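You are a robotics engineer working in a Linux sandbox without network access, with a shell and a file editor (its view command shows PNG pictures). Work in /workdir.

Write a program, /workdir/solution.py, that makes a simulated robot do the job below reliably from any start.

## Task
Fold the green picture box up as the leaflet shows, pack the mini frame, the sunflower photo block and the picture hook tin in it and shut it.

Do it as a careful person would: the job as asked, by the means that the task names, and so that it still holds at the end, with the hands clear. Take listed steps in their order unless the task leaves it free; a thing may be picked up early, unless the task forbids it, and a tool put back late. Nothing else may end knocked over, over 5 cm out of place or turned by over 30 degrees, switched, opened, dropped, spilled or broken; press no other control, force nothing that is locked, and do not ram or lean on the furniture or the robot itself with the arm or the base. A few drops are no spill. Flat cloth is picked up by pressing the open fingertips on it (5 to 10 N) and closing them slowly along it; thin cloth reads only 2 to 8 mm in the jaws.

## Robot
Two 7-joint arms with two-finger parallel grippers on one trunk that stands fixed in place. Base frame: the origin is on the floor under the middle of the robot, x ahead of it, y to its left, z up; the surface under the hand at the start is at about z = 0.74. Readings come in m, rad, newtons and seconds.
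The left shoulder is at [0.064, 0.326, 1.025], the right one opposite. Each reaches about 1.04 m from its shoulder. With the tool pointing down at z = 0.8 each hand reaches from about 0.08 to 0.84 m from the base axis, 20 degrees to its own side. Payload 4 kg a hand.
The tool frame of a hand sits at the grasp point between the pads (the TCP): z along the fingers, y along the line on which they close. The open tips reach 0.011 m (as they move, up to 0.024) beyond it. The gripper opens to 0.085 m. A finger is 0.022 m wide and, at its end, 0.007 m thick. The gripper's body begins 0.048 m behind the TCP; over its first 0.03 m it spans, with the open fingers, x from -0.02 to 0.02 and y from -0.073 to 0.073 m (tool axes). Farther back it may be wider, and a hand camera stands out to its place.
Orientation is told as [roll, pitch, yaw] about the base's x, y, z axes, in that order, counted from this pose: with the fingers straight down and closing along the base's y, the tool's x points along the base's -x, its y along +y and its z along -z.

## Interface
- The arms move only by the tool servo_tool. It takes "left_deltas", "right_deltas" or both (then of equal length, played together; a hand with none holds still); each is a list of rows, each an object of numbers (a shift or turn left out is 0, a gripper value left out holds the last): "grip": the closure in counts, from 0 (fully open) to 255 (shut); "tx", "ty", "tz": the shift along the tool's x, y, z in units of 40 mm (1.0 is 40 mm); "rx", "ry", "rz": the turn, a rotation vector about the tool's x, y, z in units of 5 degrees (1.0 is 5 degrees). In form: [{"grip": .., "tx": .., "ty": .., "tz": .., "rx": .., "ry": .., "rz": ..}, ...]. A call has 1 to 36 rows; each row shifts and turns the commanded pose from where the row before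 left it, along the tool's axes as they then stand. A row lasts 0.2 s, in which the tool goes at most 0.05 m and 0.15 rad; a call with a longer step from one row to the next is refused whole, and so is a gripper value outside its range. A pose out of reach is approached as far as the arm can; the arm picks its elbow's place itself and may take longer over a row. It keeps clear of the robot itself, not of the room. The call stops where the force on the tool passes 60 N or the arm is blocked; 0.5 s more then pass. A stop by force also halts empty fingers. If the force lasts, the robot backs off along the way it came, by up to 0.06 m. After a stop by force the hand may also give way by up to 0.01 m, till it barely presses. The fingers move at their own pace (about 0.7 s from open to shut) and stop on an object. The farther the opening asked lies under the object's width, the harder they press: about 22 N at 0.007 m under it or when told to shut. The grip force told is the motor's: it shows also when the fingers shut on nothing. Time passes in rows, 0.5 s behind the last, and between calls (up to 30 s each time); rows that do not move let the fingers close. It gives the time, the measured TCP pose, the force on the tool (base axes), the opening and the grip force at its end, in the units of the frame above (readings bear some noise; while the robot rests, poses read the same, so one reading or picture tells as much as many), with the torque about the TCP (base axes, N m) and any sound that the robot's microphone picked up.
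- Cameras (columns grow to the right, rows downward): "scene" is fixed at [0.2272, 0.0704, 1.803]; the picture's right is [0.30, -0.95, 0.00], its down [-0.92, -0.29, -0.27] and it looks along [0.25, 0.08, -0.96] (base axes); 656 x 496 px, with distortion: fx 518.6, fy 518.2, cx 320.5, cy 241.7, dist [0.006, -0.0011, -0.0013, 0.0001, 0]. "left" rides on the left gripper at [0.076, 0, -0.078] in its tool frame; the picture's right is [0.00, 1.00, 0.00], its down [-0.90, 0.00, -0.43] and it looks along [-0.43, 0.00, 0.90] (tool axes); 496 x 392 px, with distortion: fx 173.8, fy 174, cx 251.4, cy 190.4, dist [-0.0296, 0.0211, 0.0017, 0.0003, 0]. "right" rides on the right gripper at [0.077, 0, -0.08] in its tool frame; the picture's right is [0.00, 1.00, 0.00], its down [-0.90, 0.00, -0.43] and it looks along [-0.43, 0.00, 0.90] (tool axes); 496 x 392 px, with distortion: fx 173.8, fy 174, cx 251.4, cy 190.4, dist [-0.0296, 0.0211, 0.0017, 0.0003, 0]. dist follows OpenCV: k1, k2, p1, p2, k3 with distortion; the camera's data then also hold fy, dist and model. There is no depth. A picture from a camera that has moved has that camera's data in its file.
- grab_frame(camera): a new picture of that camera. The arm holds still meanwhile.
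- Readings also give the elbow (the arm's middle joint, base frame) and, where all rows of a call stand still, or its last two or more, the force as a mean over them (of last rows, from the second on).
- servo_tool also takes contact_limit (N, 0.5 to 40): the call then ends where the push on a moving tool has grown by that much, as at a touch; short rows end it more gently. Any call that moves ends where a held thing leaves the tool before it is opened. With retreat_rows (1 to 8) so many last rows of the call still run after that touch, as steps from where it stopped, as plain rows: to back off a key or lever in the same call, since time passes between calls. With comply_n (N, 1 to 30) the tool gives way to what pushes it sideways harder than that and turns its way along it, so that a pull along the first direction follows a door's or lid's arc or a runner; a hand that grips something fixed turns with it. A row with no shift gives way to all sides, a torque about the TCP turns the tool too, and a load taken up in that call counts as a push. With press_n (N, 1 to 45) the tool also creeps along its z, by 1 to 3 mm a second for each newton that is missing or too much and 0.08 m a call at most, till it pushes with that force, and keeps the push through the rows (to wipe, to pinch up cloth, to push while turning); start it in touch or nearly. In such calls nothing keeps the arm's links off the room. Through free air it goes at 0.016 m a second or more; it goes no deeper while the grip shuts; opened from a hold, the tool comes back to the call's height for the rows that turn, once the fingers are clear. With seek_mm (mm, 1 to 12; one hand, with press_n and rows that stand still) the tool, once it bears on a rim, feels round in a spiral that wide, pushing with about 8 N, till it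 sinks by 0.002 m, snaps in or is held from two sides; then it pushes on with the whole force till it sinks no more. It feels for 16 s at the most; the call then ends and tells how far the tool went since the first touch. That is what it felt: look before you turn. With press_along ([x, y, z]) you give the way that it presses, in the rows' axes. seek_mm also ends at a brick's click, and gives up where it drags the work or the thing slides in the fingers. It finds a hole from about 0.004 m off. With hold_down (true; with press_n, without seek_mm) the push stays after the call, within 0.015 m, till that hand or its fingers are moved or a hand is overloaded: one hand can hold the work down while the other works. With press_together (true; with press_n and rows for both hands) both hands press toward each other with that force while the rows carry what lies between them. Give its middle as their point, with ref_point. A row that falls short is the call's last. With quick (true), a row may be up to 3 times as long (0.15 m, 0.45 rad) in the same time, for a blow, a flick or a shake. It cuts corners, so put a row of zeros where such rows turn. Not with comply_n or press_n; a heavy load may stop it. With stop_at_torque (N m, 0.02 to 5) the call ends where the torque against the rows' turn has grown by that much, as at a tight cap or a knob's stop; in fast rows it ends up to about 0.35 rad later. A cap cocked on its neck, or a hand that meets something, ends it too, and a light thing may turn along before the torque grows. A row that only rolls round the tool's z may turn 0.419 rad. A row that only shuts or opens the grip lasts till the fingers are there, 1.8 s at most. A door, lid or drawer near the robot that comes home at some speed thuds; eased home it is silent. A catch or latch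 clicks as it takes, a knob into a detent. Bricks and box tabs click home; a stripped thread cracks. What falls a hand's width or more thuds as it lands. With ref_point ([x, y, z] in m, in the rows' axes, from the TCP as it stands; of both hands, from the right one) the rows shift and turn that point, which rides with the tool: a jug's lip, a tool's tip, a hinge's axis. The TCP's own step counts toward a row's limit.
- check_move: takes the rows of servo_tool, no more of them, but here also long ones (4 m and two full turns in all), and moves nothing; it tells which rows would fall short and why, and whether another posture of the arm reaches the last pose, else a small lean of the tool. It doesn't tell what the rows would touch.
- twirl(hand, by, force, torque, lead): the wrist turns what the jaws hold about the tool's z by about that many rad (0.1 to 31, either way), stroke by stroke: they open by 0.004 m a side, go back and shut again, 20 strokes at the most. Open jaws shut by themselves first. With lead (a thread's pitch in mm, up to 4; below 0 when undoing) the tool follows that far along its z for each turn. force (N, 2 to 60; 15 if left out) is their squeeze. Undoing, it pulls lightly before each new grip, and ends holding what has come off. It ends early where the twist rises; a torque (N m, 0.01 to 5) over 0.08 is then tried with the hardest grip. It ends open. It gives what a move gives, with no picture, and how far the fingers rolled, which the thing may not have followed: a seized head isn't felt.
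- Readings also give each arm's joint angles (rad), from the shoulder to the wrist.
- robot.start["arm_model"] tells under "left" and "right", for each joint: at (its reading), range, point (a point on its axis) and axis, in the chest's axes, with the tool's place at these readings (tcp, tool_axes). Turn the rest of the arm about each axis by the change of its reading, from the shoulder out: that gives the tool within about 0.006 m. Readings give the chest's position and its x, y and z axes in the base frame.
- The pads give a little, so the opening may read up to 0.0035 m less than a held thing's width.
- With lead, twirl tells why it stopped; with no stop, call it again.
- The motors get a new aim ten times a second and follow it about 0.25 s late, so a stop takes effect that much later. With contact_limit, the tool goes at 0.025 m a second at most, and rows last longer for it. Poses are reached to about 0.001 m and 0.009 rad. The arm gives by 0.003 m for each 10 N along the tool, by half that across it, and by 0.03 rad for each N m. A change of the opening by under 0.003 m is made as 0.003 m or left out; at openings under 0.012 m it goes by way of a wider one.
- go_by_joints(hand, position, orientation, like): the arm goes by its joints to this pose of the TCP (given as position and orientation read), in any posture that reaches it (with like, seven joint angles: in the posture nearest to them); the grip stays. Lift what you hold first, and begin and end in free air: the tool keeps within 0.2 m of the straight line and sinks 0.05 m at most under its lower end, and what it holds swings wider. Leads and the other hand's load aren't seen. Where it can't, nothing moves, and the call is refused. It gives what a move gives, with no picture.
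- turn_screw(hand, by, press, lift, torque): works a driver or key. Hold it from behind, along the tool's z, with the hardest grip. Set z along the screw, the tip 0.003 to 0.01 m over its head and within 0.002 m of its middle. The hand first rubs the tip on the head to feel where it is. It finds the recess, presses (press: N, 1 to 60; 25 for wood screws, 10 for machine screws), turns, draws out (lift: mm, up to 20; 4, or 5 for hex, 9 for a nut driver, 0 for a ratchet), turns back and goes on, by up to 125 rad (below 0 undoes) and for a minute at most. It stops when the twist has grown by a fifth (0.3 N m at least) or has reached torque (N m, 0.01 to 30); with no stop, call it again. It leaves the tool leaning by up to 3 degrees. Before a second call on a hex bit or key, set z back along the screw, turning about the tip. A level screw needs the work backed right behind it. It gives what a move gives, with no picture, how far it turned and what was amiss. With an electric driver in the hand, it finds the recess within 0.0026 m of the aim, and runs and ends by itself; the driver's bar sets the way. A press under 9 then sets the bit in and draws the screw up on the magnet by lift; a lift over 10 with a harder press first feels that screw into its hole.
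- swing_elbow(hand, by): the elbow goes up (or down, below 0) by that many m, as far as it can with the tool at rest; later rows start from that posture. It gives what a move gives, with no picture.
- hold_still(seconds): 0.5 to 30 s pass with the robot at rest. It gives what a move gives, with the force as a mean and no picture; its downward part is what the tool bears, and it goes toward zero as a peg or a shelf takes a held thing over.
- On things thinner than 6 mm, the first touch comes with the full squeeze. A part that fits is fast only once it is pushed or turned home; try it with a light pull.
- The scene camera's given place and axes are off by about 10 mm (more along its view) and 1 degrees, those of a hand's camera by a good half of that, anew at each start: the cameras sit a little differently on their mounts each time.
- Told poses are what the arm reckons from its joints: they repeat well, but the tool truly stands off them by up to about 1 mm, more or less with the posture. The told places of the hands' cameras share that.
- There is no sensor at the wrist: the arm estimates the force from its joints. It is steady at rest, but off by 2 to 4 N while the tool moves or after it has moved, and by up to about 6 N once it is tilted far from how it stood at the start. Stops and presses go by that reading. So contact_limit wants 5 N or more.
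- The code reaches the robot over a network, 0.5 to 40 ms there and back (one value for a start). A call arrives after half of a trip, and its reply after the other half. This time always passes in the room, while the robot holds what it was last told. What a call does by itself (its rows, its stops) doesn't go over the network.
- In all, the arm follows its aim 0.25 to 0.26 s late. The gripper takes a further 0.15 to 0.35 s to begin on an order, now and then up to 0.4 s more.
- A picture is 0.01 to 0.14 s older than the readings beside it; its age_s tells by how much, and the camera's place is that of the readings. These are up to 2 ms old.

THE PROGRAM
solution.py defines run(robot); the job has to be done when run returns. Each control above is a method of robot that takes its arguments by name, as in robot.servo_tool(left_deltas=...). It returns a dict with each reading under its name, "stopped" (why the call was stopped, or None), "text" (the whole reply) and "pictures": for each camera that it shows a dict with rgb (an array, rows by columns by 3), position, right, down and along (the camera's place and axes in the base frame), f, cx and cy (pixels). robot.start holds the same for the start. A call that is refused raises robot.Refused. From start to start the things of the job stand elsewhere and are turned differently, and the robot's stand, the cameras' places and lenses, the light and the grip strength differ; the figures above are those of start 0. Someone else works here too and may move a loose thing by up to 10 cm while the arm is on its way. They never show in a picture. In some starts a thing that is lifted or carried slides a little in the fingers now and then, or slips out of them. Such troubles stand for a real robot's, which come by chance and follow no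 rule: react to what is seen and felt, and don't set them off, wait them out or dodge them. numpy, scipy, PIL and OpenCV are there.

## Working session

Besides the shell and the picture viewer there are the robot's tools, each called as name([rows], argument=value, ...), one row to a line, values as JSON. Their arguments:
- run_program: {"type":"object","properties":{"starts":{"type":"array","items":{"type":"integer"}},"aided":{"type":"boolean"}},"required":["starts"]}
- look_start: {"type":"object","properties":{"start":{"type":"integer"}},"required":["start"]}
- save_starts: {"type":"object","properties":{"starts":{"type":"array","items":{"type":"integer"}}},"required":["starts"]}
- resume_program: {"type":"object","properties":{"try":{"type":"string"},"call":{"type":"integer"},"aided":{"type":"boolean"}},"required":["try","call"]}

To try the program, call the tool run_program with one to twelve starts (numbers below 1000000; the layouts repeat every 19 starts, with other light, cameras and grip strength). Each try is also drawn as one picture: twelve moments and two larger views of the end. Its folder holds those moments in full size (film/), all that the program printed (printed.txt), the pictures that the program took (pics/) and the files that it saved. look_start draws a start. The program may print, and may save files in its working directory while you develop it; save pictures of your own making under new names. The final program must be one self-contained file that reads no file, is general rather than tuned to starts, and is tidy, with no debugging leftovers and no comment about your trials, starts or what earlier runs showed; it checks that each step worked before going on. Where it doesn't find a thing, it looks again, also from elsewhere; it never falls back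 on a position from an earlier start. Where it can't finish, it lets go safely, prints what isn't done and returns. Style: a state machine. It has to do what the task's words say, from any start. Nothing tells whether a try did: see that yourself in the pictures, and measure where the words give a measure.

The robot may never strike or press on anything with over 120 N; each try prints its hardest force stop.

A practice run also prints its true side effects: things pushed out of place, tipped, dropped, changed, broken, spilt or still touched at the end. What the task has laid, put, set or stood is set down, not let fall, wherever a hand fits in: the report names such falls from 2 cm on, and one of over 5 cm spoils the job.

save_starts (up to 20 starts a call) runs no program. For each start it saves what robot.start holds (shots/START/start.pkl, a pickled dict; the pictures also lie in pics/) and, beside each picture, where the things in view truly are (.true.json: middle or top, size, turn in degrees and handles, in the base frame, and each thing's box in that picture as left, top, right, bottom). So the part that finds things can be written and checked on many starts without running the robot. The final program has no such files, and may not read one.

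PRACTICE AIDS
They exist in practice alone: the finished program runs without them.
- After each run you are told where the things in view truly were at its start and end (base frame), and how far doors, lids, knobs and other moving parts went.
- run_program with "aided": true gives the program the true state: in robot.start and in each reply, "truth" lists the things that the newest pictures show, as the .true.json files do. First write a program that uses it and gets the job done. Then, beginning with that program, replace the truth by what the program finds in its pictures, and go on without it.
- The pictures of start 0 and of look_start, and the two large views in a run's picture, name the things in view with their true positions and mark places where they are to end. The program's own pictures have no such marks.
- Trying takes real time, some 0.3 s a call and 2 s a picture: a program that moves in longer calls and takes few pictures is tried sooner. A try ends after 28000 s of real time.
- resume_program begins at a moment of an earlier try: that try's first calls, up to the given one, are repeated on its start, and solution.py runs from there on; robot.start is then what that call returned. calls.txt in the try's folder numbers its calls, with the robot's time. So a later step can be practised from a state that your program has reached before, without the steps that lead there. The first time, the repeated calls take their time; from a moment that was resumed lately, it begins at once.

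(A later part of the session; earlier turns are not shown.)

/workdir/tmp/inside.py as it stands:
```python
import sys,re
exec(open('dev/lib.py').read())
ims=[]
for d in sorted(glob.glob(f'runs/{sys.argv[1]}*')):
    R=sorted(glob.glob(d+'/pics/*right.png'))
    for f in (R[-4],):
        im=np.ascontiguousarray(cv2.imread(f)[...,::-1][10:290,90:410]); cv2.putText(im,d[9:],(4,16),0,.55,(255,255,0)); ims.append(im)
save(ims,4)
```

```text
truly, parts that move: green picture box back wall turns from 90 (shut) to 0 (open) degrees: -0 at the start, -0.6 to 87.7 on the way, 87.7 at the end; green picture box left back ear turns from 90 (shut) to 0 (open) degrees: 0 at the start, -27.9 to 157.8 on the way, 89.5 at the end; green picture box left side turns from 90 (shut) to 0 (open) degrees: 0 at the start, 0 to 146.6 on the way, 89.6 at the end; green picture box right back ear turns from 90 (shut) to 0 (open) degrees: 0 at the start, -24.8 to 151.2 on the way, 89.5 at the end; green picture box lid turns from 90 (shut) to 0 (open) degrees: 0 at the start, -0.3 to 94.1 on the way, 94.1 at the end; green picture box left front ear turns from 90 (shut) to 0 (open) degrees: -0 at the start, -27.9 to 145.3 on the way, 89.6 at the end; green picture box right side turns from 90 (shut) to 0 (open) degrees: 0 at the start, 0 to 145.2 on the way, 89.6 at the end; green picture box left lid wing turns from 90 (shut) to 0 (open) degrees: 0 at the start, -0.9 to 165.7 on the way, 88.4 at the end
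The box is folded, packed and shut.

start 5011: the program ran to its end; ended at 823 s after 357 calls; force stops 0; side effects: none; picture: runs/077_start5011/film.png
truly, at the start (base frame, m): green picture box middle [0.455, 0.093, 0.741], turned -18.0 degrees; mini frame middle [0.441, -0.227, 0.748], turned 90.0 degrees; green picture box inside top [0.455, 0.095, 0.743], turned -18.0 degrees; sunflower photo block middle [0.564, -0.21, 0.748], turned -175.0 degrees; picture hook tin middle [0.629, -0.077, 0.748], turned -111.0 degrees; green picture box back wall middle [0.494, 0.215, 0.741], turned to -0.0 degrees (shut 90.0, open 0.0); green picture box lid middle [0.532, 0.332, 0.741], turned to 0.0 degrees (shut 90.0, open 0.0); green picture box right back ear middle [0.611, 0.176, 0.741], turned to 0.0 degrees (shut 90.0, open 0.0); green picture box left back ear middle [0.377, 0.252, 0.741], turned to 0.0 degrees (shut 90.0, open 0.0); mantel clock middle [0.6, -0.395, 0.809], turned -90.0 degrees; green picture box right lid wing middle [0.641, 0.3, 0.741], turned to 0.0 degrees (shut 90.0, open 0.0); green picture box left lid wing middle [0.426, 0.37, 0.741], turned to 0.0 degrees (shut 90.0, open 0.0); green picture box right side middle [0.572, 0.055, 0.741], turned to 0.0 degrees (shut 90.0, open 0.0); green picture box left side middle [0.337, 0.131, 0.741], turned to 0.0 degrees (shut 90.0, open 0.0); green picture box leaflet middle [0.771, 0.215, 0.873], turned -102.0 degrees; green picture box right front ear middle [0.532, -0.066, 0.741], turned to -0.0 degrees (shut 90.0, open 0.0)
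truly, at the end (base frame, m): green picture box wall top middle [0.407, -0.012, 0.794], turned to 92.3 degrees (shut 90.0, open 0.0); green picture box lid middle [0.426, 0.091, 0.792], turned to 93.7 degrees (shut 90.0, open 0.0); green picture box front wall middle [0.407, -0.016, 0.768], turned to 89.5 degrees (shut 90.0, open 0.0); green picture box inner wall middle [0.408, -0.009, 0.768], turned to 86.9 degrees (shut 90.0, open 0.0); green picture box lid flap middle [0.409, -0.004, 0.768], turned to 86.1 degrees (shut 90.0, open 0.0); green picture box back wall middle [0.443, 0.186, 0.768], turned to 87.7 degrees (shut 90.0, open 0.0); green picture box right front ear middle [0.474, -0.024, 0.768], turned to 89.6 degrees (shut 90.0, open 0.0); green picture box right lid wing middle [0.515, 0.072, 0.771], turned to 94.2 degrees (shut 90.0, open 0.0); green picture box left lid wing middle [0.335, 0.105, 0.771], turned to 90.5 degrees (shut 90.0, open 0.0); green picture box right side middle [0.52, 0.067, 0.768], turned to 89.5 degrees (shut 90.0, open 0.0); green picture box left side middle [0.33, 0.102, 0.768], turned to 89.6 degrees (shut 90.0, open 0.0); green picture box leaflet middle [0.771, 0.215, 0.873], turned -102.0 degrees; mantel clock middle [0.6, -0.395, 0.809], turned -90.0 degrees
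truly, parts that move: green picture box back wall turns from 90 (shut) to 0 (open) degrees: -0 at the start, -1 to 87.7 on the way, 87.7 at the end; green picture box lid turns from 90 (shut) to 0 (open) degrees: 0 at the start, -0.3 to 93.7 on the way, 93.7 at the end; green picture box right back ear turns from 90 (shut) to 0 (open) degrees: 0 at the start, -22.7 to 153.3 on the way, 89.5 at the end; green picture box left back ear turns from 90 (shut) to 0 (open) degrees: 0 at the start, -27.9 to 156.3 on the way, 89.5 at the end; green picture box right lid wing turns from 90 (shut) to 0 (open) degrees: 0 at the start, -0.3 to 159.8 on the way, 94.2 at the end; green picture box left lid wing turns from 90 (shut) to 0 (open) degrees: 0 at the start, -1.1 to 153.8 on the way, 90.5 at the end; green picture box right side turns from 90 (shut) to 0 (open) degrees: 0 at the start, 0 to 144.5 on the way, 89.5 at the end; green picture box left side turns from 90 (shut) to 0 (open) degrees: 0 at the start, 0 to 146.7 on the way, 89.6 at the end
Could not lay them in the box: the picture hook tin is not in the jaws
The box is folded, packed and shut.
```

```bash
cd /workdir && cmp solution.py tmp/v4.py && echo same && export OMP_NUM_THREADS=1 OPENBLAS_NUM_THREADS=1 && python3 tmp/inside.py 077; ls runs | tail -15
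```

```text
same
076_start394
076_start398
076_start46
077_start5000
077_start5001
077_start5002
077_start5003
077_start5004
077_start5005
077_start5006
077_start5007
077_start5008
077_start5009
077_start5010
077_start5011
```

```bash
cd /workdir && cat runs/077_start5002/printed.txt; echo; cat runs/077_start5002/calls.txt | cut -c1-220 | head -90
```

```text
Could not fold the near side up: stopped in row 3 (right hand): the arm was blocked; the commanded pose is now the measured one
The box is folded, packed and shut.

1 13.4 s go_by_joints
2 17.2 s go_by_joints
3 17.3 s grab_frame
4 17.3 s grab_frame
5 17.3 s grab_frame
6 27.5 s servo_tool
7 27.5 s grab_frame
8 31.7 s servo_tool
9 31.7 s grab_frame
10 35.4 s servo_tool
11 35.4 s grab_frame
12 38.4 s servo_tool
13 38.4 s grab_frame
14 42.5 s servo_tool
15 42.5 s grab_frame
16 46.1 s servo_tool
17 46.1 s grab_frame
18 51.0 s grab_frame
19 51.0 s grab_frame
20 51.0 s grab_frame
21 63.3 s servo_tool
22 65.0 s servo_tool
23 65.8 s servo_tool
24 67.4 s servo_tool
25 67.9 s servo_tool
26 69.2 s servo_tool
27 70.7 s servo_tool
28 72.0 s servo_tool
29 73.5 s servo_tool
30 75.7 s servo_tool
31 77.4 s servo_tool
32 78.1 s servo_tool
33 79.2 s servo_tool
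34 79.2 s grab_frame
35 79.3 s grab_frame
36 79.3 s grab_frame
37 88.1 s servo_tool
38 90.6 s servo_tool
39 91.9 s servo_tool
40 94.7 s servo_tool
41 96.7 s servo_tool
42 98.7 s servo_tool
43 104.2 s servo_tool
44 112.7 s hold_still
45 116.0 s servo_tool
46 116.0 s grab_frame
47 116.0 s grab_frame
48 116.1 s grab_frame
49 119.2 s servo_tool
50 120.3 s servo_tool
51 121.7 s servo_tool
52 125.1 s servo_tool
53 125.1 s grab_frame
54 125.1 s grab_frame
55 125.2 s grab_frame
56 141.5 s servo_tool
57 143.7 s servo_tool
58 146.4 s servo_tool
59 148.1 s servo_tool
60 152.2 s servo_tool
61 153.3 s servo_tool
62 157.2 s servo_tool
63 158.9 s servo_tool
64 159.7 s servo_tool
65 160.8 s servo_tool
66 160.8 s grab_frame
67 160.8 s grab_frame
68 160.9 s grab_frame
69 166.6 s servo_tool
70 169.1 s servo_tool
71 170.4 s servo_tool
72 173.1 s servo_tool
73 175.2 s servo_tool
74 177.3 s servo_tool
75 182.8 s servo_tool
76 191.3 s hold_still
77 194.6 s servo_tool
78 194.6 s grab_frame
79 194.6 s grab_frame
80 194.7 s grab_frame
81 198.5 s servo_tool
82 201.8 s servo_tool
83 210.3 s hold_still
84 212.0 s servo_tool
85 216.2 s servo_tool
86 216.2 s grab_frame
87 216.2 s grab_frame
88 216.2 s grab_frame
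89 222.9 s servo_tool
90 226.4 s servo_tool
```

View /workdir/tmp/a.png

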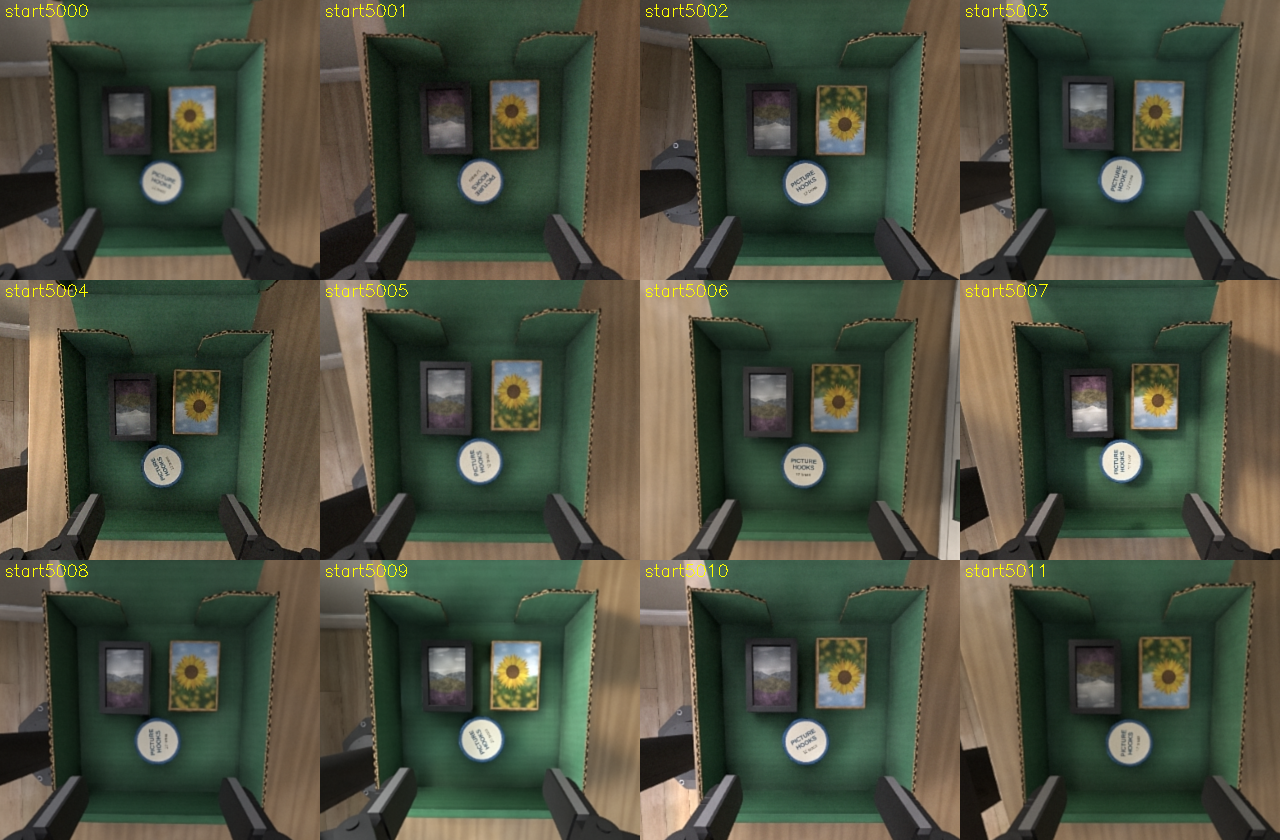

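```bash
cd /workdir && cat src/60_job.py
```

```text
# ---------------------------------------------------------------- the job

class State(Enum):
    SURVEY = "find the flat box"
    NEAR_SIDE = "fold the near side up"
    PLACE_BLANK = "slide the box within reach of both hands"
    FAR_SIDE = "fold the far side up"
    BACK_EARS = "fold the back ears in"
    FRONT_EARS = "fold the front ears in"
    FRONT_WALL = "fold the front wall up"
    INNER_WALL = "roll the inner wall over and lock its tabs"
    PLACE_TRAY = "make room for the lid"
    NEAR_WING = "raise the back wall and fold the near wing in"
    FAR_WING = "fold the far wing in"
    FLAP = "fold the flap in"
    CHOOSE = "find the things to pack"
    PICK = "pick them up"
    PUT_IN = "lay them in the box"
    PLACE_BOX = "make room for shutting the box"
    SHUT = "shut the lid"
    DONE = "done"


class Job:
    """The state machine. Each state's method checks its own result and names the next state."""

    TRIES = 6
    ROLL = "front wall", "wall top", "inner wall"
    TABLE_MIDDLE = TABLE.child((0.55, 0.15, 0), np.eye(3))
    VIEWPOINTS = ((LEFT, 0, 0.18, -15, 90), (LEFT, 0.08, 0.1, 0, 0), (LEFT, 0.18, 0.2, 0, -90),
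                  (RIGHT, -0.14, 0.2, 5, -90), (RIGHT, -0.1, 0.1, 15, 0), (RIGHT, -0.12, 0.18, 15, 90))

    def __init__(self, robot):
        self.robot = robot
        self.arms = Arms(robot)
        self.sight = Sight(self.arms)
        self.hands = Hands(self.arms)
        self.folds = dict.fromkeys(PANELS, 0)
        self.room = None
        self.grasp = None
        self.packed, self.fallen = set(), set()
        self.attempt = 0

    def run(self):
        state, visits = State.SURVEY, Counter()
        while state is not State.DONE:
            self.attempt = visits[state, len(self.packed)]
            visits[state, len(self.packed)] += 1
            if self.attempt == self.TRIES:
                return self.give_up(state)
            try:
                state = getattr(self, state.name.lower())()
            except (StepFailed, self.robot.Refused) as trouble:
                print(f"Could not {state.value}: {trouble}")
                state = self.recover(state, str(trouble))
        print("The box is folded, packed and shut.")

    def recover(self, state, trouble):
        """Lets go and names the state to go on with. A blocked left arm needs more room at the wall."""
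        position, axes = self.arms.pose(LEFT)
        self.let_go()
        if state is State.SHUT and re.search(r"left hand.*blocked", trouble):
            self.room.wall = min(self.room.wall - 0.02, (position - WRIST * axes[:, 2])[1] + 0.05)
            return State.PLACE_BOX
        return State.CHOOSE if state in (State.PICK, State.PUT_IN) else state

    def give_up(self, state):
        states = list(State)
        print("Not done: " + "; ".join(step.value for step in states[states.index(state):-1]) + ".")
        print("Not packed: " + (", ".join(name for name in THINGS if name not in self.packed) or "nothing") + ".")

    def let_go(self):
        """Opens both hands and lifts them off the work, the one that holds the box down last."""
        for hand in sorted(HANDS, key=lambda hand: hand == self.hands.holder):
            try:
                if hand == self.hands.holder:
                    self.hands.release()
                    continue
                if hand == RIGHT and self.holds_thing():
                    aim = self.arms.aims[hand]
                    drop = vec(0, 0, self.arms.spot(hand)[2] - TABLE_Z)
                    self.arms.go(hand, aim._replace(position=aim.position - drop), contact_limit=8)
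                self.arms.grip(hand, min(self.arms.gap(hand) + 0.025, OPEN))
                self.arms.rise(hand, np.clip(TABLE_Z + 0.3 - self.arms.spot(hand)[2], 0, 0.11))
            except (StepFailed, self.robot.Refused) as trouble:
                print(f"The {hand} hand did not come free: {trouble}")

    # ---- looking

    def locate(self, *creases):
        """Finds the box anew, and the angles of these creases. A tuple of creases shares one angle."""
        groups = [crease if isinstance(crease, tuple) else (crease,) for crease in creases]
        sagging = ("back wall",) if 10 < self.folds["back wall"] < 80 else ()
        sure = [name for name in PANELS if name not in carried_by(sum(groups, sagging))]
        views = self.sight.look(*CAMERAS)
        box, shown = search_box(views, self.hands.box, self.folds, 0.13, 24)
        if shown < 0.1:
            raise StepFailed("the box is not to be seen")
        box = self.hands.box = self.sight.fit(views, box, self.folds, sure)
        self.folds = measure_folds(views, box, self.folds, groups)
        return views

    def look_from(self, point, axes):
        """The right hand's view from that place over the box."""
        self.arms.travel(RIGHT, self.hands.box.aim(point, axes, OPEN), 0.08)
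        return self.sight.look(RIGHT)

    def look_inside(self, aside=0):
        return self.look_from((aside, -0.05, 0.1), rot_x(20) @ down(90))

    def expect(self, name, least):
        if self.folds[name] < least:
            raise StepFailed(f"the {name} stands at {self.folds[name]} degrees only")

    def find_things(self, views, names, known):
        """Notes in known where the named things lie. Tells which of them the views show."""
        found = []
        for name in names:
            fell_near = self.hands.box if name in self.fallen else None
            place = name in known and find_thing(views, THINGS[name], known[name].origin, 0.11, fell_near)
            place = place or find_thing(views, THINGS[name], TABLE.to_base((0.58, -0.02, 0)), 0.36, fell_near)
            if place:
                known[name] = place
                found.append(name)
        return found

    # ---- common moves

    def park(self, hand, shift=0):
        """Takes the hand high up to its own side, elbow up. Each shift gives another point of view."""
        x, y = (0.38, 0.38) if hand == LEFT else (0.42, -0.22)
        self.arms.go_by_joints(hand, TABLE.aim((x + 0.09 * (shift % 3), y - 0.1 * (shift % 2), 0.32), down(-90), OPEN))

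    def hold(self, hand, x, y, force, *creases):
        """Holds the box down at that place of its floor and locates it; after a failed try, those creases too."""
        for _ in range(3):
            self.hands.release()
            meant = self.hands.box
            self.hands.hold(hand, x, y, vec(*force) * 0.95 ** self.attempt)
            self.locate(*creases if self.attempt else ())
            if np.linalg.norm(self.hands.box.origin - meant.origin) < 0.012:
                return
        raise StepFailed("the box does not stay in its place")

    def make_room(self, hand, work):
        """Slides the box to where that work is best done."""
        views = self.locate()
        self.find_things(views[::2], THINGS.keys() - self.packed, self.room.things)
        box = self.hands.box
        place = plan_place(self.robot, self.room, box, self.folds, work)
        if np.linalg.norm(place.origin - box.origin) > 0.005 or abs(place.yaw - box.yaw) > 1:
            self.hands.drag(hand, place)

    # ---- the tray

    def survey(self):
        """Calibrates the cameras on the flat box. The scene camera looks again while an arm hides it."""
        def shows(view):
            return search_box([view], blank, {}, 0.05, 4)[1]

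        for hand in (RIGHT, LEFT):
            self.park(hand, self.attempt)
        views = self.sight.look(*CAMERAS)
        blank, shown = search_box(views, self.TABLE_MIDDLE, {}, 0.28, 60)
        if shown < 0.2:
            raise StepFailed("the box is not to be seen")
        above = TABLE.child((min(blank.origin[0] - 0.03, 0.53), blank.origin[1], 0), np.eye(3))
        for hand, y, z, lean, azimuth in self.VIEWPOINTS:
            self.arms.travel(hand, above.aim((0, y, z), rot_x(lean) @ down(azimuth), OPEN), 0.1)
            views += self.sight.look(hand)
            if shows(views[0]) < 0.6:
                views[0] = max(views[0], *self.sight.look("scene"), key=shows)
        blank = self.hands.box = self.sight.fit(views, blank, {}, calibrate=True)
        self.locate()
        if np.linalg.norm(self.hands.box.origin - blank.origin) > 0.012:
            raise StepFailed("the box was moved meanwhile")
        views, things = self.sight.balance(views, blank), {}
        self.find_things(views[:3:2], THINGS, things)
        self.room = Room(views, blank, things)
        return State.NEAR_SIDE

    def side(self, side):
        name = f"{SIDE_NAME[side]} side"
        before = self.folds[name]
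        self.hold(RIGHT, 0.04 if side < 0 else -0.018, -0.03, (5 * side, 0, -42), name)
        if min(before, self.folds[name]) < 30:
            self.hands.pry_side(side, 14 + self.attempt)
        self.hands.fold_side(side)
        self.locate(name)
        self.expect(name, 74)

    def near_side(self):
        self.side(-1)
        return State.PLACE_BLANK

    def place_blank(self):
        self.hands.release()
        self.hands.stand_by(RIGHT)
        self.make_room(LEFT, tray_work)
        return State.FAR_SIDE

    def far_side(self):
        self.hands.stand_by(LEFT)
        self.side(1)
        return State.BACK_EARS

    def ears(self, hand, end, limit, least):
        for side in (1, -1):
            name = f"{SIDE_NAME[side]} {end} ear"
            for further in (0, 4, 8):
                if self.folds[name] < least:
                    self.hands.fold_ear(hand, side, limit + further)
                    self.hands.stand_by(hand)
                    self.folds[name] = 88
                    self.locate(f"{SIDE_NAME[side]} side", name)
            self.expect(name, least - 8)

    def back_ears(self):
        if not self.hands.holder:
            self.hands.stand_by(LEFT)
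            self.hold(RIGHT, 0, -0.03, (0, 0, -42))
        self.ears(LEFT, "back", 163, 84)
        return State.FRONT_EARS

    def hold_from_behind(self, *creases):
        if self.hands.holder != LEFT:
            self.hands.release()
            self.hands.stand_by(RIGHT)
            self.arms.raise_elbow(LEFT)
            self.hold(LEFT, 0, 0.05, (0, 0, -42), *creases)

    def front_ears(self):
        self.hold_from_behind()
        self.ears(RIGHT, "front", 154, 76)
        return State.FRONT_WALL

    def front_wall(self):
        self.hold_from_behind("front wall")
        self.hands.fold_front(6 + self.attempt)
        self.locate("front wall")
        self.expect("front wall", 28)
        return State.INNER_WALL

    def inner_wall(self):
        self.hold_from_behind(*self.ROLL)
        if not self.attempt or self.folds["wall top"] + self.folds["inner wall"] < 60:
            self.hands.roll_front()
        self.hands.clamp_front()
        if not 0.007 < self.arms.gap(RIGHT) < 0.013:
            raise StepFailed("the inner wall does not lie against the front wall")
        self.hands.release()
        self.hands.press_tabs_home()
        for hand in HANDS:
            self.hands.stand_by(hand)
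        self.folds.update(dict.fromkeys(("near side", "far side", "near front ear", "far front ear"), 90))
        self.locate(self.ROLL)
        self.expect("front wall", 74)
        if not self.arms.clicked and self.attempt < 2:
            raise StepFailed("the tabs did not click")
        self.folds.update(dict.fromkeys(self.ROLL, 90))
        return State.PLACE_TRAY

    def place_tray(self):
        self.make_room(RIGHT, lid_work)
        return State.NEAR_WING

    # ---- the lid

    def lid_rest(self):
        return self.folds["back wall"], self.folds["back wall"] + self.folds["lid"]

    def hold_tray(self, name):
        if not self.hands.holder:
            self.arms.travel(LEFT, self.hands.over_lid(-90), 0.3)
            self.hold(RIGHT, 0, -0.01, (0, 0, -30), ("back wall", "lid"), "lid", name)

    def check_lid(self, name, angle):
        self.arms.travel(LEFT, self.hands.over_lid(90 if name == "flap" else -90), 0.3)
        self.folds.update({"back wall": 34, "lid": 34, name: angle})
        self.locate(("back wall", "lid"), "lid", name)

    def wing(self, side):
        name = f"{SIDE_NAME[side]} wing"
        self.hold_tray(name)
        if self.folds[name] < 48:
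            self.hands.take_wing(side, *self.lid_rest(), 7 + self.attempt)
            if side < 0:
                self.hands.raise_back_wall(side)
            self.hands.bend_wing(side)
        for gap in (0.013, 0.012, 0.009):
            if self.folds[name] < 87:
                self.hands.squeeze_wing(side, gap)
                self.check_lid(name, 92)
        self.expect(name, 80)

    def near_wing(self):
        self.wing(-1)
        return State.FAR_WING

    def far_wing(self):
        self.wing(1)
        return State.FLAP

    def flap(self):
        self.hold_tray("flap")
        self.hands.bend_flap(*self.lid_rest())
        self.check_lid("flap", 55)
        self.expect("flap", 30)
        self.hands.release()
        self.hands.stand_by(RIGHT)
        self.park(LEFT)
        return State.CHOOSE

    # ---- packing

    def choose(self):
        """Finds the things that are still to pack, and takes one that has fallen first."""
        self.arms.rise(RIGHT, max(TABLE_Z + 0.2 - self.arms.spot(RIGHT)[2], 0))
        self.park(RIGHT, self.attempt)
        views, wanted = self.locate(), [name for name in THINGS if name not in self.packed]
        box, lost = self.hands.box, self.fallen - self.packed
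        if lost:
            self.room.things = {name: place for name, place in self.room.things.items() if name not in lost}
            aside = 0.025 * wrap(self.attempt - 1, 3)
            views += self.look_from((aside, -0.16, 0.1), down(-90)) + self.look_inside(aside)
        found = self.find_things(views, wanted, self.room.things)
        for name in wanted:
            if name not in found and (not found or name in lost and self.attempt < 3):
                raise StepFailed(f"the {name} is not to be seen")
        grasps = [plan_grasp(self.arms.models[RIGHT], self.room, box, name) for name in found]
        self.grasp = min(grasps, key=lambda grasp: round(grasp.cost) - 3 * (grasp.name in lost))
        return State.PICK

    def lies_in_box(self, name):
        place = self.room.things[name]
        return place.level and oblong_distance(self.hands.box, (SIDE_X, WALL_Y), place.origin) < -0.02

    def hover(self, name, lift):
        """Brings the hand that high over the thing and finds it anew. Tells whether it has stayed."""
        meant = self.room.things[name]
        self.arms.go(RIGHT, grasp_aim(meant, self.grasp, lift, 0.03))
        if not self.find_things(self.sight.look(RIGHT), [name], self.room.things):
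            raise StepFailed(f"the {name} is no longer there")
        place = self.room.things[name]
        alike = [place.axes @ rot_z(turn) for turn in range(0, 360, 1 if THINGS[name].round else 180)]
        turns = np.degrees(Rotation.from_matrix(meant.axes.T @ alike).magnitude())
        place.axes = alike[turns.argmin()]
        return np.linalg.norm(place.origin - meant.origin) < 0.01 and turns.min() < 10

    def pick(self):
        arms, name = self.arms, self.grasp.name
        for _ in range(4):
            self.grasp = plan_grasp(arms.models[RIGHT], self.room, self.hands.box, name)
            arms.travel(RIGHT, grasp_aim(self.room.things[name], self.grasp, 0.07, 0.03), 0.15)
            stayed, place = self.hover(name, 0.06), self.room.things[name]
            if stayed and (not place.level or self.hover(name, 0.02)):
                break
        else:
            raise StepFailed(f"the {name} does not stay in its place")
        if arms.go(RIGHT, *(grasp_aim(place, self.grasp, lift, 0.02) for lift in (0.02, 0)), contact_limit=10):
            raise StepFailed(f"a finger met something beside the {name}")
        arms.grip(RIGHT, self.grasp.width - SQUEEZE)
        self.expect_held()
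        return State.PUT_IN

    def holds_thing(self):
        gap = self.arms.gap(RIGHT)
        return self.grasp and abs(gap - self.grasp.width) < 0.005 and gap > self.arms.aims[RIGHT].gap + 0.002

    def expect_held(self):
        if not self.holds_thing():
            self.fallen.add(self.grasp.name)
            raise StepFailed(f"the {self.grasp.name} is not in the jaws")

    def put_in(self):
        arms, grasp = self.arms, self.grasp

        def at(lift):
            return berth_aim(arms.models[RIGHT], self.hands.box, grasp, lift)

        arms.travel(RIGHT, at(0.068), 0.07 + TABLE.to_local(self.room.things[grasp.name].origin)[2])
        self.expect_held()
        self.locate()
        arms.go(RIGHT, at(0.068), at(0.02))
        self.expect_held()
        arms.go(RIGHT, at(-0.001), contact_limit=10)
        self.expect_held()
        arms.grip(RIGHT, min(grasp.width + 0.008, OPEN))
        self.room.things[grasp.name] = self.hands.box.child((*THINGS[grasp.name].berth, 0), np.eye(3))
        laid = self.packed | {grasp.name}
        seen = self.find_things(self.look_inside(), laid, self.room.things)
        lying = set(filter(self.lies_in_box, seen))
        self.packed, self.fallen = lying, self.fallen | laid - lying
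        if grasp.name not in self.packed:
            raise StepFailed(f"the {grasp.name} is not to be seen in the box")
        return State.PLACE_BOX if len(self.packed) == len(THINGS) else State.CHOOSE

    # ---- shutting

    def place_box(self):
        self.hands.stand_by(RIGHT)
        self.make_room(RIGHT, Hands.shut_lid)
        return State.SHUT

    def shut(self):
        self.locate()
        self.hands.shut_lid()
        ajar = dict(self.folds)
        self.folds.update(dict.fromkeys(carried_by(["back wall"]), 90))
        if not lid_is_shut(self.locate(), self.hands.box):
            self.folds = ajar
            raise StepFailed("the lid does not stay down")
        for hand in HANDS:
            self.arms.rise(hand, 0.08)
        return State.DONE


def run(robot):
    Job(robot).run()
```

```bash
cd /workdir && cat src/50_hands.py
```

```text
# ---------------------------------------------------------------- handwork

class Crease:
    """A level crease and the open hand that works on its panel with the outer finger's pad.

    The frame lies on the table under the crease, and its x points to the flat panel's edge.
    """

    def __init__(self, frame, hand, camera_side, length):
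        self.frame, self.hand, self.camera_side, self.length = frame, hand, camera_side, length
        self.pad = 0, camera_side * OPEN / 2, 0

    def at(self, out, z, force=(0, 0), pitch=3):
        axes = rot_y(pitch) @ down(90 * self.camera_side)
        return self.frame.aim((out, 0, z), axes, OPEN, self.pad, (force[0], 0, force[1]))

    def before_edge(self, z):
        return self.at(self.length + 0.009, z)

    def on_arc(self, angle, radius, inward=0, onward=0, z=0, pitch=3):
        """The tip on the panel at that angle, pushing toward the crease and around it."""
        force = -inward * cos(angle) - onward * sin(angle), onward * cos(angle) - inward * sin(angle)
        return self.at(radius * cos(angle), radius * sin(angle) + z, force, pitch)


class Hands:
    """The motions on the box, each in the box's frame. A side is -1 (near) or 1 (far).

    Card springs back to about 0.6 of the angle at which it was held, so whatever has to stand
    square by itself is bent far over and kept there for a while.
    """

    SETTING_TIME = 8

    def __init__(self, arms, box=None):
        self.arms = arms
        self.box = box
        self.holder = None

    def press_aim(self, hand, x, y, z, force=(0, 0, 0)):
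        """The open fingertips on the box's floor, with the hand leaning out of the other's way."""
        end = 1 if hand == LEFT else -1
        for twist in range(0, 41, 5):
            axes = rot_z(end * twist) @ rot_x(-end * 30) @ down(-90 * end)
            if self.arms.models[hand].stretch(self.box.aim((x, y + end * twist / 2000, 0), axes)) < 0.705:
                break
        return self.box.aim((x, y + end * twist / 2000, z), axes, OPEN, (-HALF_FINGER_WIDTH, 0, 0), force)

    def hold(self, hand, x, y, force):
        self.arms.travel(hand, self.press_aim(hand, x, y, 0.012), 0.1)
        self.arms.bear_down(hand, self.press_aim(hand, x, y, CARD - 0.001, force))
        self.holder = hand

    def release(self, height=0.09):
        if self.holder:
            hand, self.holder = self.holder, None
            self.arms.let_up(hand, height)

    def stand_by(self, hand):
        """Takes the hand to its own end of the box."""
        y, lean = (0.14, 0) if hand == LEFT else (-0.19, 15)
        aim = self.box.aim((0, y, 0.13), rot_x(lean) @ down(0), OPEN)
        self.arms.travel(hand, self.arms.models[hand].within_reach(aim), 0.11)

    def catch_edge(self, crease, push):
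        """Slides a fingertip over the table against the panel's edge. Tells the edge's radius."""
        edge = crease.length
        self.arms.go(crease.hand, crease.before_edge(-0.001), crease.at(edge + 0.005, -0.001, (0, -5)),
                     crease.at(edge - 0.002, -0.001, (-4, -5)), crease.at(edge - 0.002, -0.001, (-push - 2, -5)),
                     step=0.004)
        return crease.frame.to_local(self.arms.spot(crease.hand, crease.pad))[0] - 0.0015

    def side_crease(self, side, y=0):
        return Crease(self.box.child((side * SIDE_X, y, 0), rot_z(90 - 90 * side)), LEFT, side, WALL)

    def pry_side(self, side, push):
        """Breaks a side's crease, lifting the side by the grip of a pad on its edge."""
        arms, crease = self.arms, self.side_crease(side)
        arms.travel(LEFT, crease.before_edge(0.012), 0.07)
        idle = arms.push(LEFT)
        radius = self.catch_edge(crease, push)
        arms.go(LEFT, *(crease.at(radius, z, (-push, 0)) for z in (0, 0.001, 0.002, 0.003)))
        push += np.clip(push - (idle - arms.push(LEFT)) @ crease.frame.axes[:, 0], -2, 5)
        arms.go(LEFT, *(crease.on_arc(angle, radius, push, 6 * ramp(angle, 0, 14))
                        for angle in (4, 6, 8, 10, 13, 16, 20, 24, 28, 32, 36)))
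        arms.go(LEFT, crease.on_arc(14, WALL), crease.at(WALL + 0.007, 0.012), crease.at(WALL + 0.007, 0.07),
                step=0.015)

    def fold_side(self, side):
        arms, crease = self.arms, self.side_crease(side, 0.08)
        arms.travel(LEFT, crease.at(WALL + 0.007, 0.01), 0.05)
        arms.go(LEFT, crease.at(WALL + 0.004, 0.003),
                *(crease.on_arc(angle, WALL - 0.011 * ramp(angle, 40, 90), 7 * ramp(angle, 60, 30),
                                5 * ramp(angle, 12, 30), -0.009 * ramp(angle, 90, 40))
                  for angle in range(12, 151, 6)))
        arms.wait(self.SETTING_TIME)
        arms.go(LEFT, *(crease.on_arc(angle, 0.044) for angle in (130, 110, 90, 75)), crease.at(0.015, 0.085),
                step=0.015)

    def fold_ear(self, hand, side, limit):
        """Swings an ear in with the shut fingers: the left hand a back ear, the right a front one."""
        arms, end = self.arms, 1 if hand == LEFT else -1

        def at(angle, z=0.026):
            off = CARD / 2 + HALF_FINGER_WIDTH * (abs(cos(angle)) + abs(sin(angle)))
            x, y = SIDE_X - 0.042 * sin(angle) + off * cos(angle), EAR_Y + 0.042 * cos(angle) + off * sin(angle)
            return self.box.aim((side * x, end * y, z), rot_x(-end * 12) @ down(end * 90))

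        arms.travel(hand, at(-38), 0.08)
        arms.go(hand, at(-18), *map(at, np.linspace(0, limit, 13)))
        arms.wait(self.SETTING_TIME)
        arms.go(hand, *map(at, (130, 110, 90, 70)), at(70, 0.085))

    def front_crease(self):
        return Crease(self.box.child((0, -WALL_Y, 0), rot_z(-90)), RIGHT, 1, WALL + WALL_TOP + INNER_WALL + 0.001)

    def fold_front(self, push):
        arms, crease = self.arms, self.front_crease()
        arms.travel(RIGHT, crease.before_edge(0.012), 0.08)
        radius = self.catch_edge(crease, 7)
        arms.go(RIGHT, *(crease.at(radius, z, (-7, 0)) for z in (0, 0.002, 0.005, 0.01, 0.005)),
                crease.before_edge(0.005), step=0.005)
        radius = self.catch_edge(crease, push)
        arms.go(RIGHT, *(crease.on_arc(angle, radius - 0.003 * ramp(angle, 5, 25) - 0.004 * ramp(angle, 50, 80), push,
                                       2.5 * ramp(angle, 0, 25), pitch=3 + 17 * ramp(angle, 2, 20))
                         for angle in (0, 2, 5, *range(10, 91, 8))))
        arms.go(RIGHT, crease.on_arc(70, 0.106, pitch=20), crease.on_arc(42, 0.108, pitch=20),
                crease.at(0.1, 0.115, pitch=20))

    def roll_front(self):
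        """Stands the front wall up with the shut fingers and rolls the inner wall over the ears."""
        arms = self.arms

        def at(y, z, lean=30, force=(0, 0)):
            spot = 0, -FINGER * ramp(z, 0.06, 0.09), 0
            return self.box.aim((0, y - WALL_Y, z), rot_x(lean) @ down(0), 0, spot, (0, *force))

        def over(angle, ahead, force):
            return at(0.042 * sin(angle) + ahead, 0.057 + 0.042 * cos(angle), 30 - 25 * ramp(angle, 40, 130),
                      (force * cos(angle), -force * sin(angle)))

        arms.travel(RIGHT, at(-0.11, 0.115), 0.11)
        arms.go(RIGHT, at(-0.11, 0.115), at(-0.11, 0.055),
                *(at(-0.098 * cos(angle) - 0.002, 0.098 * sin(angle)) for angle in range(40, 91, 10)))
        arms.go(RIGHT, *(over(angle, 0.006 * ramp(angle, 60, 90) - 0.002, 5) for angle in (*range(10, 81, 10), 85, 90)))
        arms.wait(3)
        arms.go(RIGHT, over(70, 0, 0), over(60, -0.008, 0), step=0.005)
        arms.go(RIGHT, *(over(angle, 0.02 * ramp(angle, 100, 130) - 0.012, 2) for angle in range(70, 151, 5)),
                step=0.003)
        arms.wait(3)
        arms.go(RIGHT, at(0.04, 0.06, 15), at(0.02, 0.085, 25), at(-0.02, 0.095), at(-0.05, 0.1))

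    def wall_grip(self, y, z, lean, gap):
        """The right hand astride the front wall; y and z place the outer pad's tip."""
        return self.box.aim((0.025, y - WALL_Y, z), rot_x(lean) @ down(0), gap, (0, gap / 2, 0))

    def clamp_front(self):
        """Takes the front wall and the rolled inner wall between the jaws and closes them."""
        arms, at = self.arms, self.wall_grip
        arms.travel(RIGHT, at(-0.07, 0.09, 35, 0.045), 0.09)
        arms.go(RIGHT, at(-0.07, 0.04, 35, 0.045), at(-0.003, 0.042, 35, 0.045), step=0.012)
        arms.go(RIGHT, at(-0.003, 0.04, 17, 0.045), at(-0.003, 0.036, 0, 0.045), at(-0.003, 0.026, 0, 0.045),
                step=0.008)
        arms.grip(RIGHT, 0.033, at(-0.003, 0.022, 0, 0.033))
        arms.grip(RIGHT, 0.022, at(-0.003, 0.02, 0, 0.022))
        arms.grip(RIGHT, 0, at(-0.002, 0.02, 0, 0.01))
        for _ in range(3):
            if arms.gap(RIGHT) > 0.012:
                arms.go(RIGHT, *(at(-0.002, 0.02, lean, 0.01)._replace(gap=0) for lean in (9, 9, 9, 0, 0, 0)), turn=3)

    def press_tabs_home(self):
        """Presses on the clamped wall's top till the tabs click, and lets the wall go."""
        arms = self.arms

        def at(z, force=0):
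            return self.box.aim((-0.058, -EAR_Y, z), rot_x(-20) @ rot_y(-18) @ down(-90), force=(0, 0, -force))

        arms.travel(LEFT, at(0.066), 0.09)
        idle, effort, since_click = arms.push(LEFT), 50, 0
        for _ in range(6):
            arms.go(LEFT, at(0.057, effort), at(0.057, effort))
            effort = min(effort * 31 / max((idle - arms.push(LEFT))[2], 20), 80)
            arms.grip(RIGHT, 0.014)
            since_click += arms.clicked
            if since_click == 3:
                break
            arms.go(LEFT, at(0.057, effort / 3))
            arms.grip(RIGHT, 0)
        arms.wait(3)
        arms.go(LEFT, at(0.057), at(0.09), self.press_aim(LEFT, -0.03, 0.04, 0.11))
        arms.grip(RIGHT, 0.03)

    def drag(self, hand, place):
        """Slides the box to the place: the left hand by the near side, the right by the front wall."""
        arms = self.arms
        point, axes = ((-SIDE_X - 0.003, 0.06, 0.025), down(-90)) if hand == LEFT else ((0, -EAR_Y, 0.025), down(0))
        arms.travel(hand, self.box.aim(point, axes)._replace(gap=0.04), 0.08)
        arms.grip(hand, 0)
        if arms.gap(hand) < 0.0012:
            raise StepFailed("the jaws missed the box's wall")
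        arms.go(hand, place.aim(point, axes), step=0.008, turn=2.5)
        self.box = place
        arms.grip(hand, 0.03)
        self.stand_by(hand)

    def lid_frame(self, back, slope):
        """On the lid's crease, with y along the lid and z out of its inner face."""
        return self.box.child((0, WALL_Y + WALL * cos(back), CARD / 2 + WALL * sin(back)), rot_x(slope))

    def wing_grip(self, side, angle, back=48, slope=90, gap=0, spot=(0, 0, 0)):
        """The left hand astride a wing of the raised lid."""
        tilt = np.interp(angle, (30, 125), (15 if side < 0 else 0, 50))
        wing = self.lid_frame(back, slope).child((side * WING_X, 0.148, 0), rot_x(-90) @ rot_z(-side * angle))
        return wing.aim((side * 0.031, 0, 0), rot_y(side * tilt) @ down(0), gap, spot)

    def behind_wing(self, side, back, slope, depth, push=0, pitch=3):
        """The left hand's outer pad on the back of a flat wing, that deep under its top edge."""
        point = self.lid_frame(back, slope).to_base((side * (WING_X + 0.029), WING_END - depth, -CARD / 2))
        return self.box.aim(self.box.to_local(point), rot_x(-pitch) @ down(0), OPEN, (0, -OPEN / 2, 0),
                            (0, -push * cos(slope + 12), -push * sin(slope - 12)))

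    def take_wing(self, side, back, slope, push):
        """Stands the lid up by the end of a flat wing, and pinches the wing."""
        arms, short = self.arms, 0

        def back_at(angle):
            return back + min(0.36 * (angle - slope), 9)

        def at(angle):
            depth = short + np.interp(angle, (0, 25, 45, 90), (0, 0.0015, 0.006, 0.016))
            return self.behind_wing(side, back_at(angle), angle, depth, push * ramp(angle, 60, 40),
                                    np.interp(angle, (10, 40, 60, 90), (3, 14, 14, 0)) * ramp(slope, 55, 40))

        if slope < 5:
            crease = Crease(self.box.child((side * (WING_X + 0.029), WALL_Y + WALL, 0), rot_z(90)), LEFT, -1, WING_END)
            arms.travel(LEFT, crease.before_edge(0.012), 0.08)
            back, slope, short = 0, 0, WING_END - self.catch_edge(crease, push - 1)
        else:
            short, first = 0.004, at(slope)
            behind = first.position + self.box.axes @ (0, 0.03, -0.008)
            arms.travel(LEFT, first._replace(position=behind, force=np.zeros(3)), 0.08 + 0.23 * sin(slope))
        for angles in ((0, 0.5, 1.5, 4, 8, 13, 19, 25), (31, 38, 45, 52), (60, 68, 76, 83, 90)):
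            arms.go(LEFT, *(at(angle) for angle in angles if angle >= slope))
        arms.go(LEFT, *(self.wing_grip(side, 0, back_at(90), gap=gap, spot=(0, -0.46 * gap, 0))
                        for gap in (0.06, 0.06, 0.04, 0.04, 0.02, 0.02, 0, 0, 0, 0)))
        if not 0.0012 < arms.gap(LEFT) < 0.006:
            raise StepFailed("the jaws missed the wing")

    def raise_back_wall(self, side):
        """Folds the back wall up by the pinched wing. The lid leans in, or its crease would flatten."""
        poses = [self.wing_grip(side, 0, back, max(90, back + 28)) for back in (20, 35, 48, 62, 70, 78, 84, 90)]
        self.arms.go(LEFT, *poses, step=0.008)
        self.arms.wait(3)
        self.arms.go(LEFT, *poses[:1:-1], step=0.012)

    def bend_wing(self, side):
        arms = self.arms
        arms.go(LEFT, *(self.wing_grip(side, angle) for angle in range(0, 131, 10)))
        arms.wait(3)
        arms.go(LEFT, *(self.wing_grip(side, angle) for angle in (115, 100, 85, 75)))
        arms.grip(LEFT, 0.02)
        arms.go(LEFT, self.wing_grip(side, 75, gap=0.02, spot=(0, 0, 0.04)))

    def over_lid(self, azimuth=0):
        return self.box.aim((0, 0.2, 0.31), rot_y(-10) @ down(azimuth), OPEN)

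    def squeeze_wing(self, side, last_gap):
        """Takes the lid and its bent wing between the jaws, and squeezes the wing far over."""
        arms = self.arms

        def at(inset, swing, gap, slope=90, tilt=15):
            upright = rot_x(-np.interp(slope, (55, 80), (80, 90)))
            hinge = self.lid_frame(0.53 * slope, slope).child((side * WING_X, 0.158, -CARD / 2), upright)
            return hinge.aim((-side * inset, 0, 0), rot_y(side * tilt) @ down(side * swing), gap,
                             (-side * HALF_FINGER_WIDTH, -gap / 2, 0))

        def beside(x, y, z, lean):
            return self.box.aim((side * x, y, z), rot_y(-side * lean) @ down(0), 0.06)

        arms.travel(LEFT, beside(0.15, 0.07, 0.19, 10), 0.19)
        arms.raise_elbow(LEFT)
        arms.go(LEFT, beside(0.15, 0.22, 0.15, 10), at(-0.02, 50, 0.06, 55, -5), at(0.012, 50, 0.06, 55, 5),
                *(at(0.012, 50, 0.06, slope, 8) for slope in range(62, 91, 7)))
        arms.go(LEFT, *[at(0.012, 50, 0.05)] * 3, at(0.012, 40, 0.042), at(0.012, 30, 0.037))
        arms.go(LEFT, at(0.012, 0, 0.032))
        arms.grip(LEFT, 0.025, at(0.024, 0, 0.025))
        arms.grip(LEFT, last_gap, at(0.032, 0, last_gap))
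        arms.wait(self.SETTING_TIME)
        arms.go(LEFT, *[at(0.024, 0, 0.035)] * 3, *[at(0.012, 0, 0.07)] * 3, at(0.012, 0, 0.07, 75, 10),
                at(0.012, 0, 0.07, 62, 8), at(-0.03, 0, 0.07, 62, -5), beside(0.13, 0.22, 0.29, 12 + 10 * side),
                self.over_lid())

    def bend_flap(self, rest_back, rest_slope):
        arms = self.arms

        def at(angle, gap=0.0, lift=0, back=rest_back, slope=rest_slope):
            flap = self.lid_frame(back, slope).child((0, LID, 0), rot_x(angle - 90))
            return flap.aim((0, 0, 0.02 + lift), down(0), gap)

        arms.travel(LEFT, at(22, OPEN, 0.06), 0.29)
        arms.go(LEFT, at(22, OPEN, -0.003), *[at(22, 0.04)] * 2, *[at(22)] * 4)
        if arms.gap(LEFT) > 0.0012:
            arms.go(LEFT, *(at(angle, back=30, slope=56) for angle in range(35, 101, 5)))
            arms.wait(4)
            arms.go(LEFT, at(80), at(70), *[at(58, 0.02)] * 3, at(58, 0.02, 0.045))

    def back_push(self, y, z, lean, gap=OPEN):
        """The left hand behind the box: y and z place its lower tip, the upper one meets the lid."""
        return self.box.aim((0, WALL_Y + y, z), rot_x(-lean) @ down(0), gap, (0, -gap / 2, 0))

    def front_stop(self, y, z, lean=36):
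        """The right hand's open fingertips before the front wall."""
        return self.box.aim((0, y - WALL_Y, z), rot_x(lean) @ down(-90), OPEN, (-HALF_FINGER_WIDTH, 0, 0))

    def shut_lid(self):
        """The left hand stands the back wall up and rolls the lid down; the right tucks the flap in."""
        arms, push, stop = self.arms, self.back_push, self.front_stop

        def roll(*leans):
            arms.go(LEFT, *(push(0, 0.035 - (65 - lean) / 15000, lean) for lean in leans), turn=2)

        arms.travel(RIGHT, stop(-0.02, 0.03), 0.09)
        arms.go(RIGHT, stop(-0.0025, 0.03))
        arms.travel(LEFT, push(0.25, 0.27, 0, 0.02), 0.3)
        under_lid = (0.26, 0.12, 5), (0.215, 0.06, 17), (0.15, 0.03, 31), (0.08, 0.02, 48)
        arms.go(LEFT, *(push(*pose, 0.02) for pose in under_lid), step=0.025)
        arms.raise_elbow(LEFT)
        arms.grip(LEFT, OPEN, push(0.075, 0.015, 48))
        arms.go(LEFT, push(0.03, 0.02, 60), push(0.015, 0.03, 68), push(0.006, 0.036, 68), push(0, 0.036, 66),
                step=0.006)
        roll(60, 50, 42, 35)
        arms.go(RIGHT, stop(-0.04, 0.03), stop(-0.04, 0.045, 8), stop(-0.015, 0.062, 8))
        arms.go(RIGHT, stop(0.016, 0.062, 8), step=0.005)
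        roll(30, 25, 21)
        arms.go(RIGHT, stop(-0.012, 0.062, 8), stop(-0.012, 0.03, 20), stop(-0.0025, 0.03, 20))
        roll(18, 16, 14)
        arms.wait(self.SETTING_TIME)
        arms.go(LEFT, push(0.01, 0.04, 14), push(0.01, 0.15, 14))
        arms.go(RIGHT, stop(-0.05, 0.03, 20), stop(-0.05, 0.15, 20))
```

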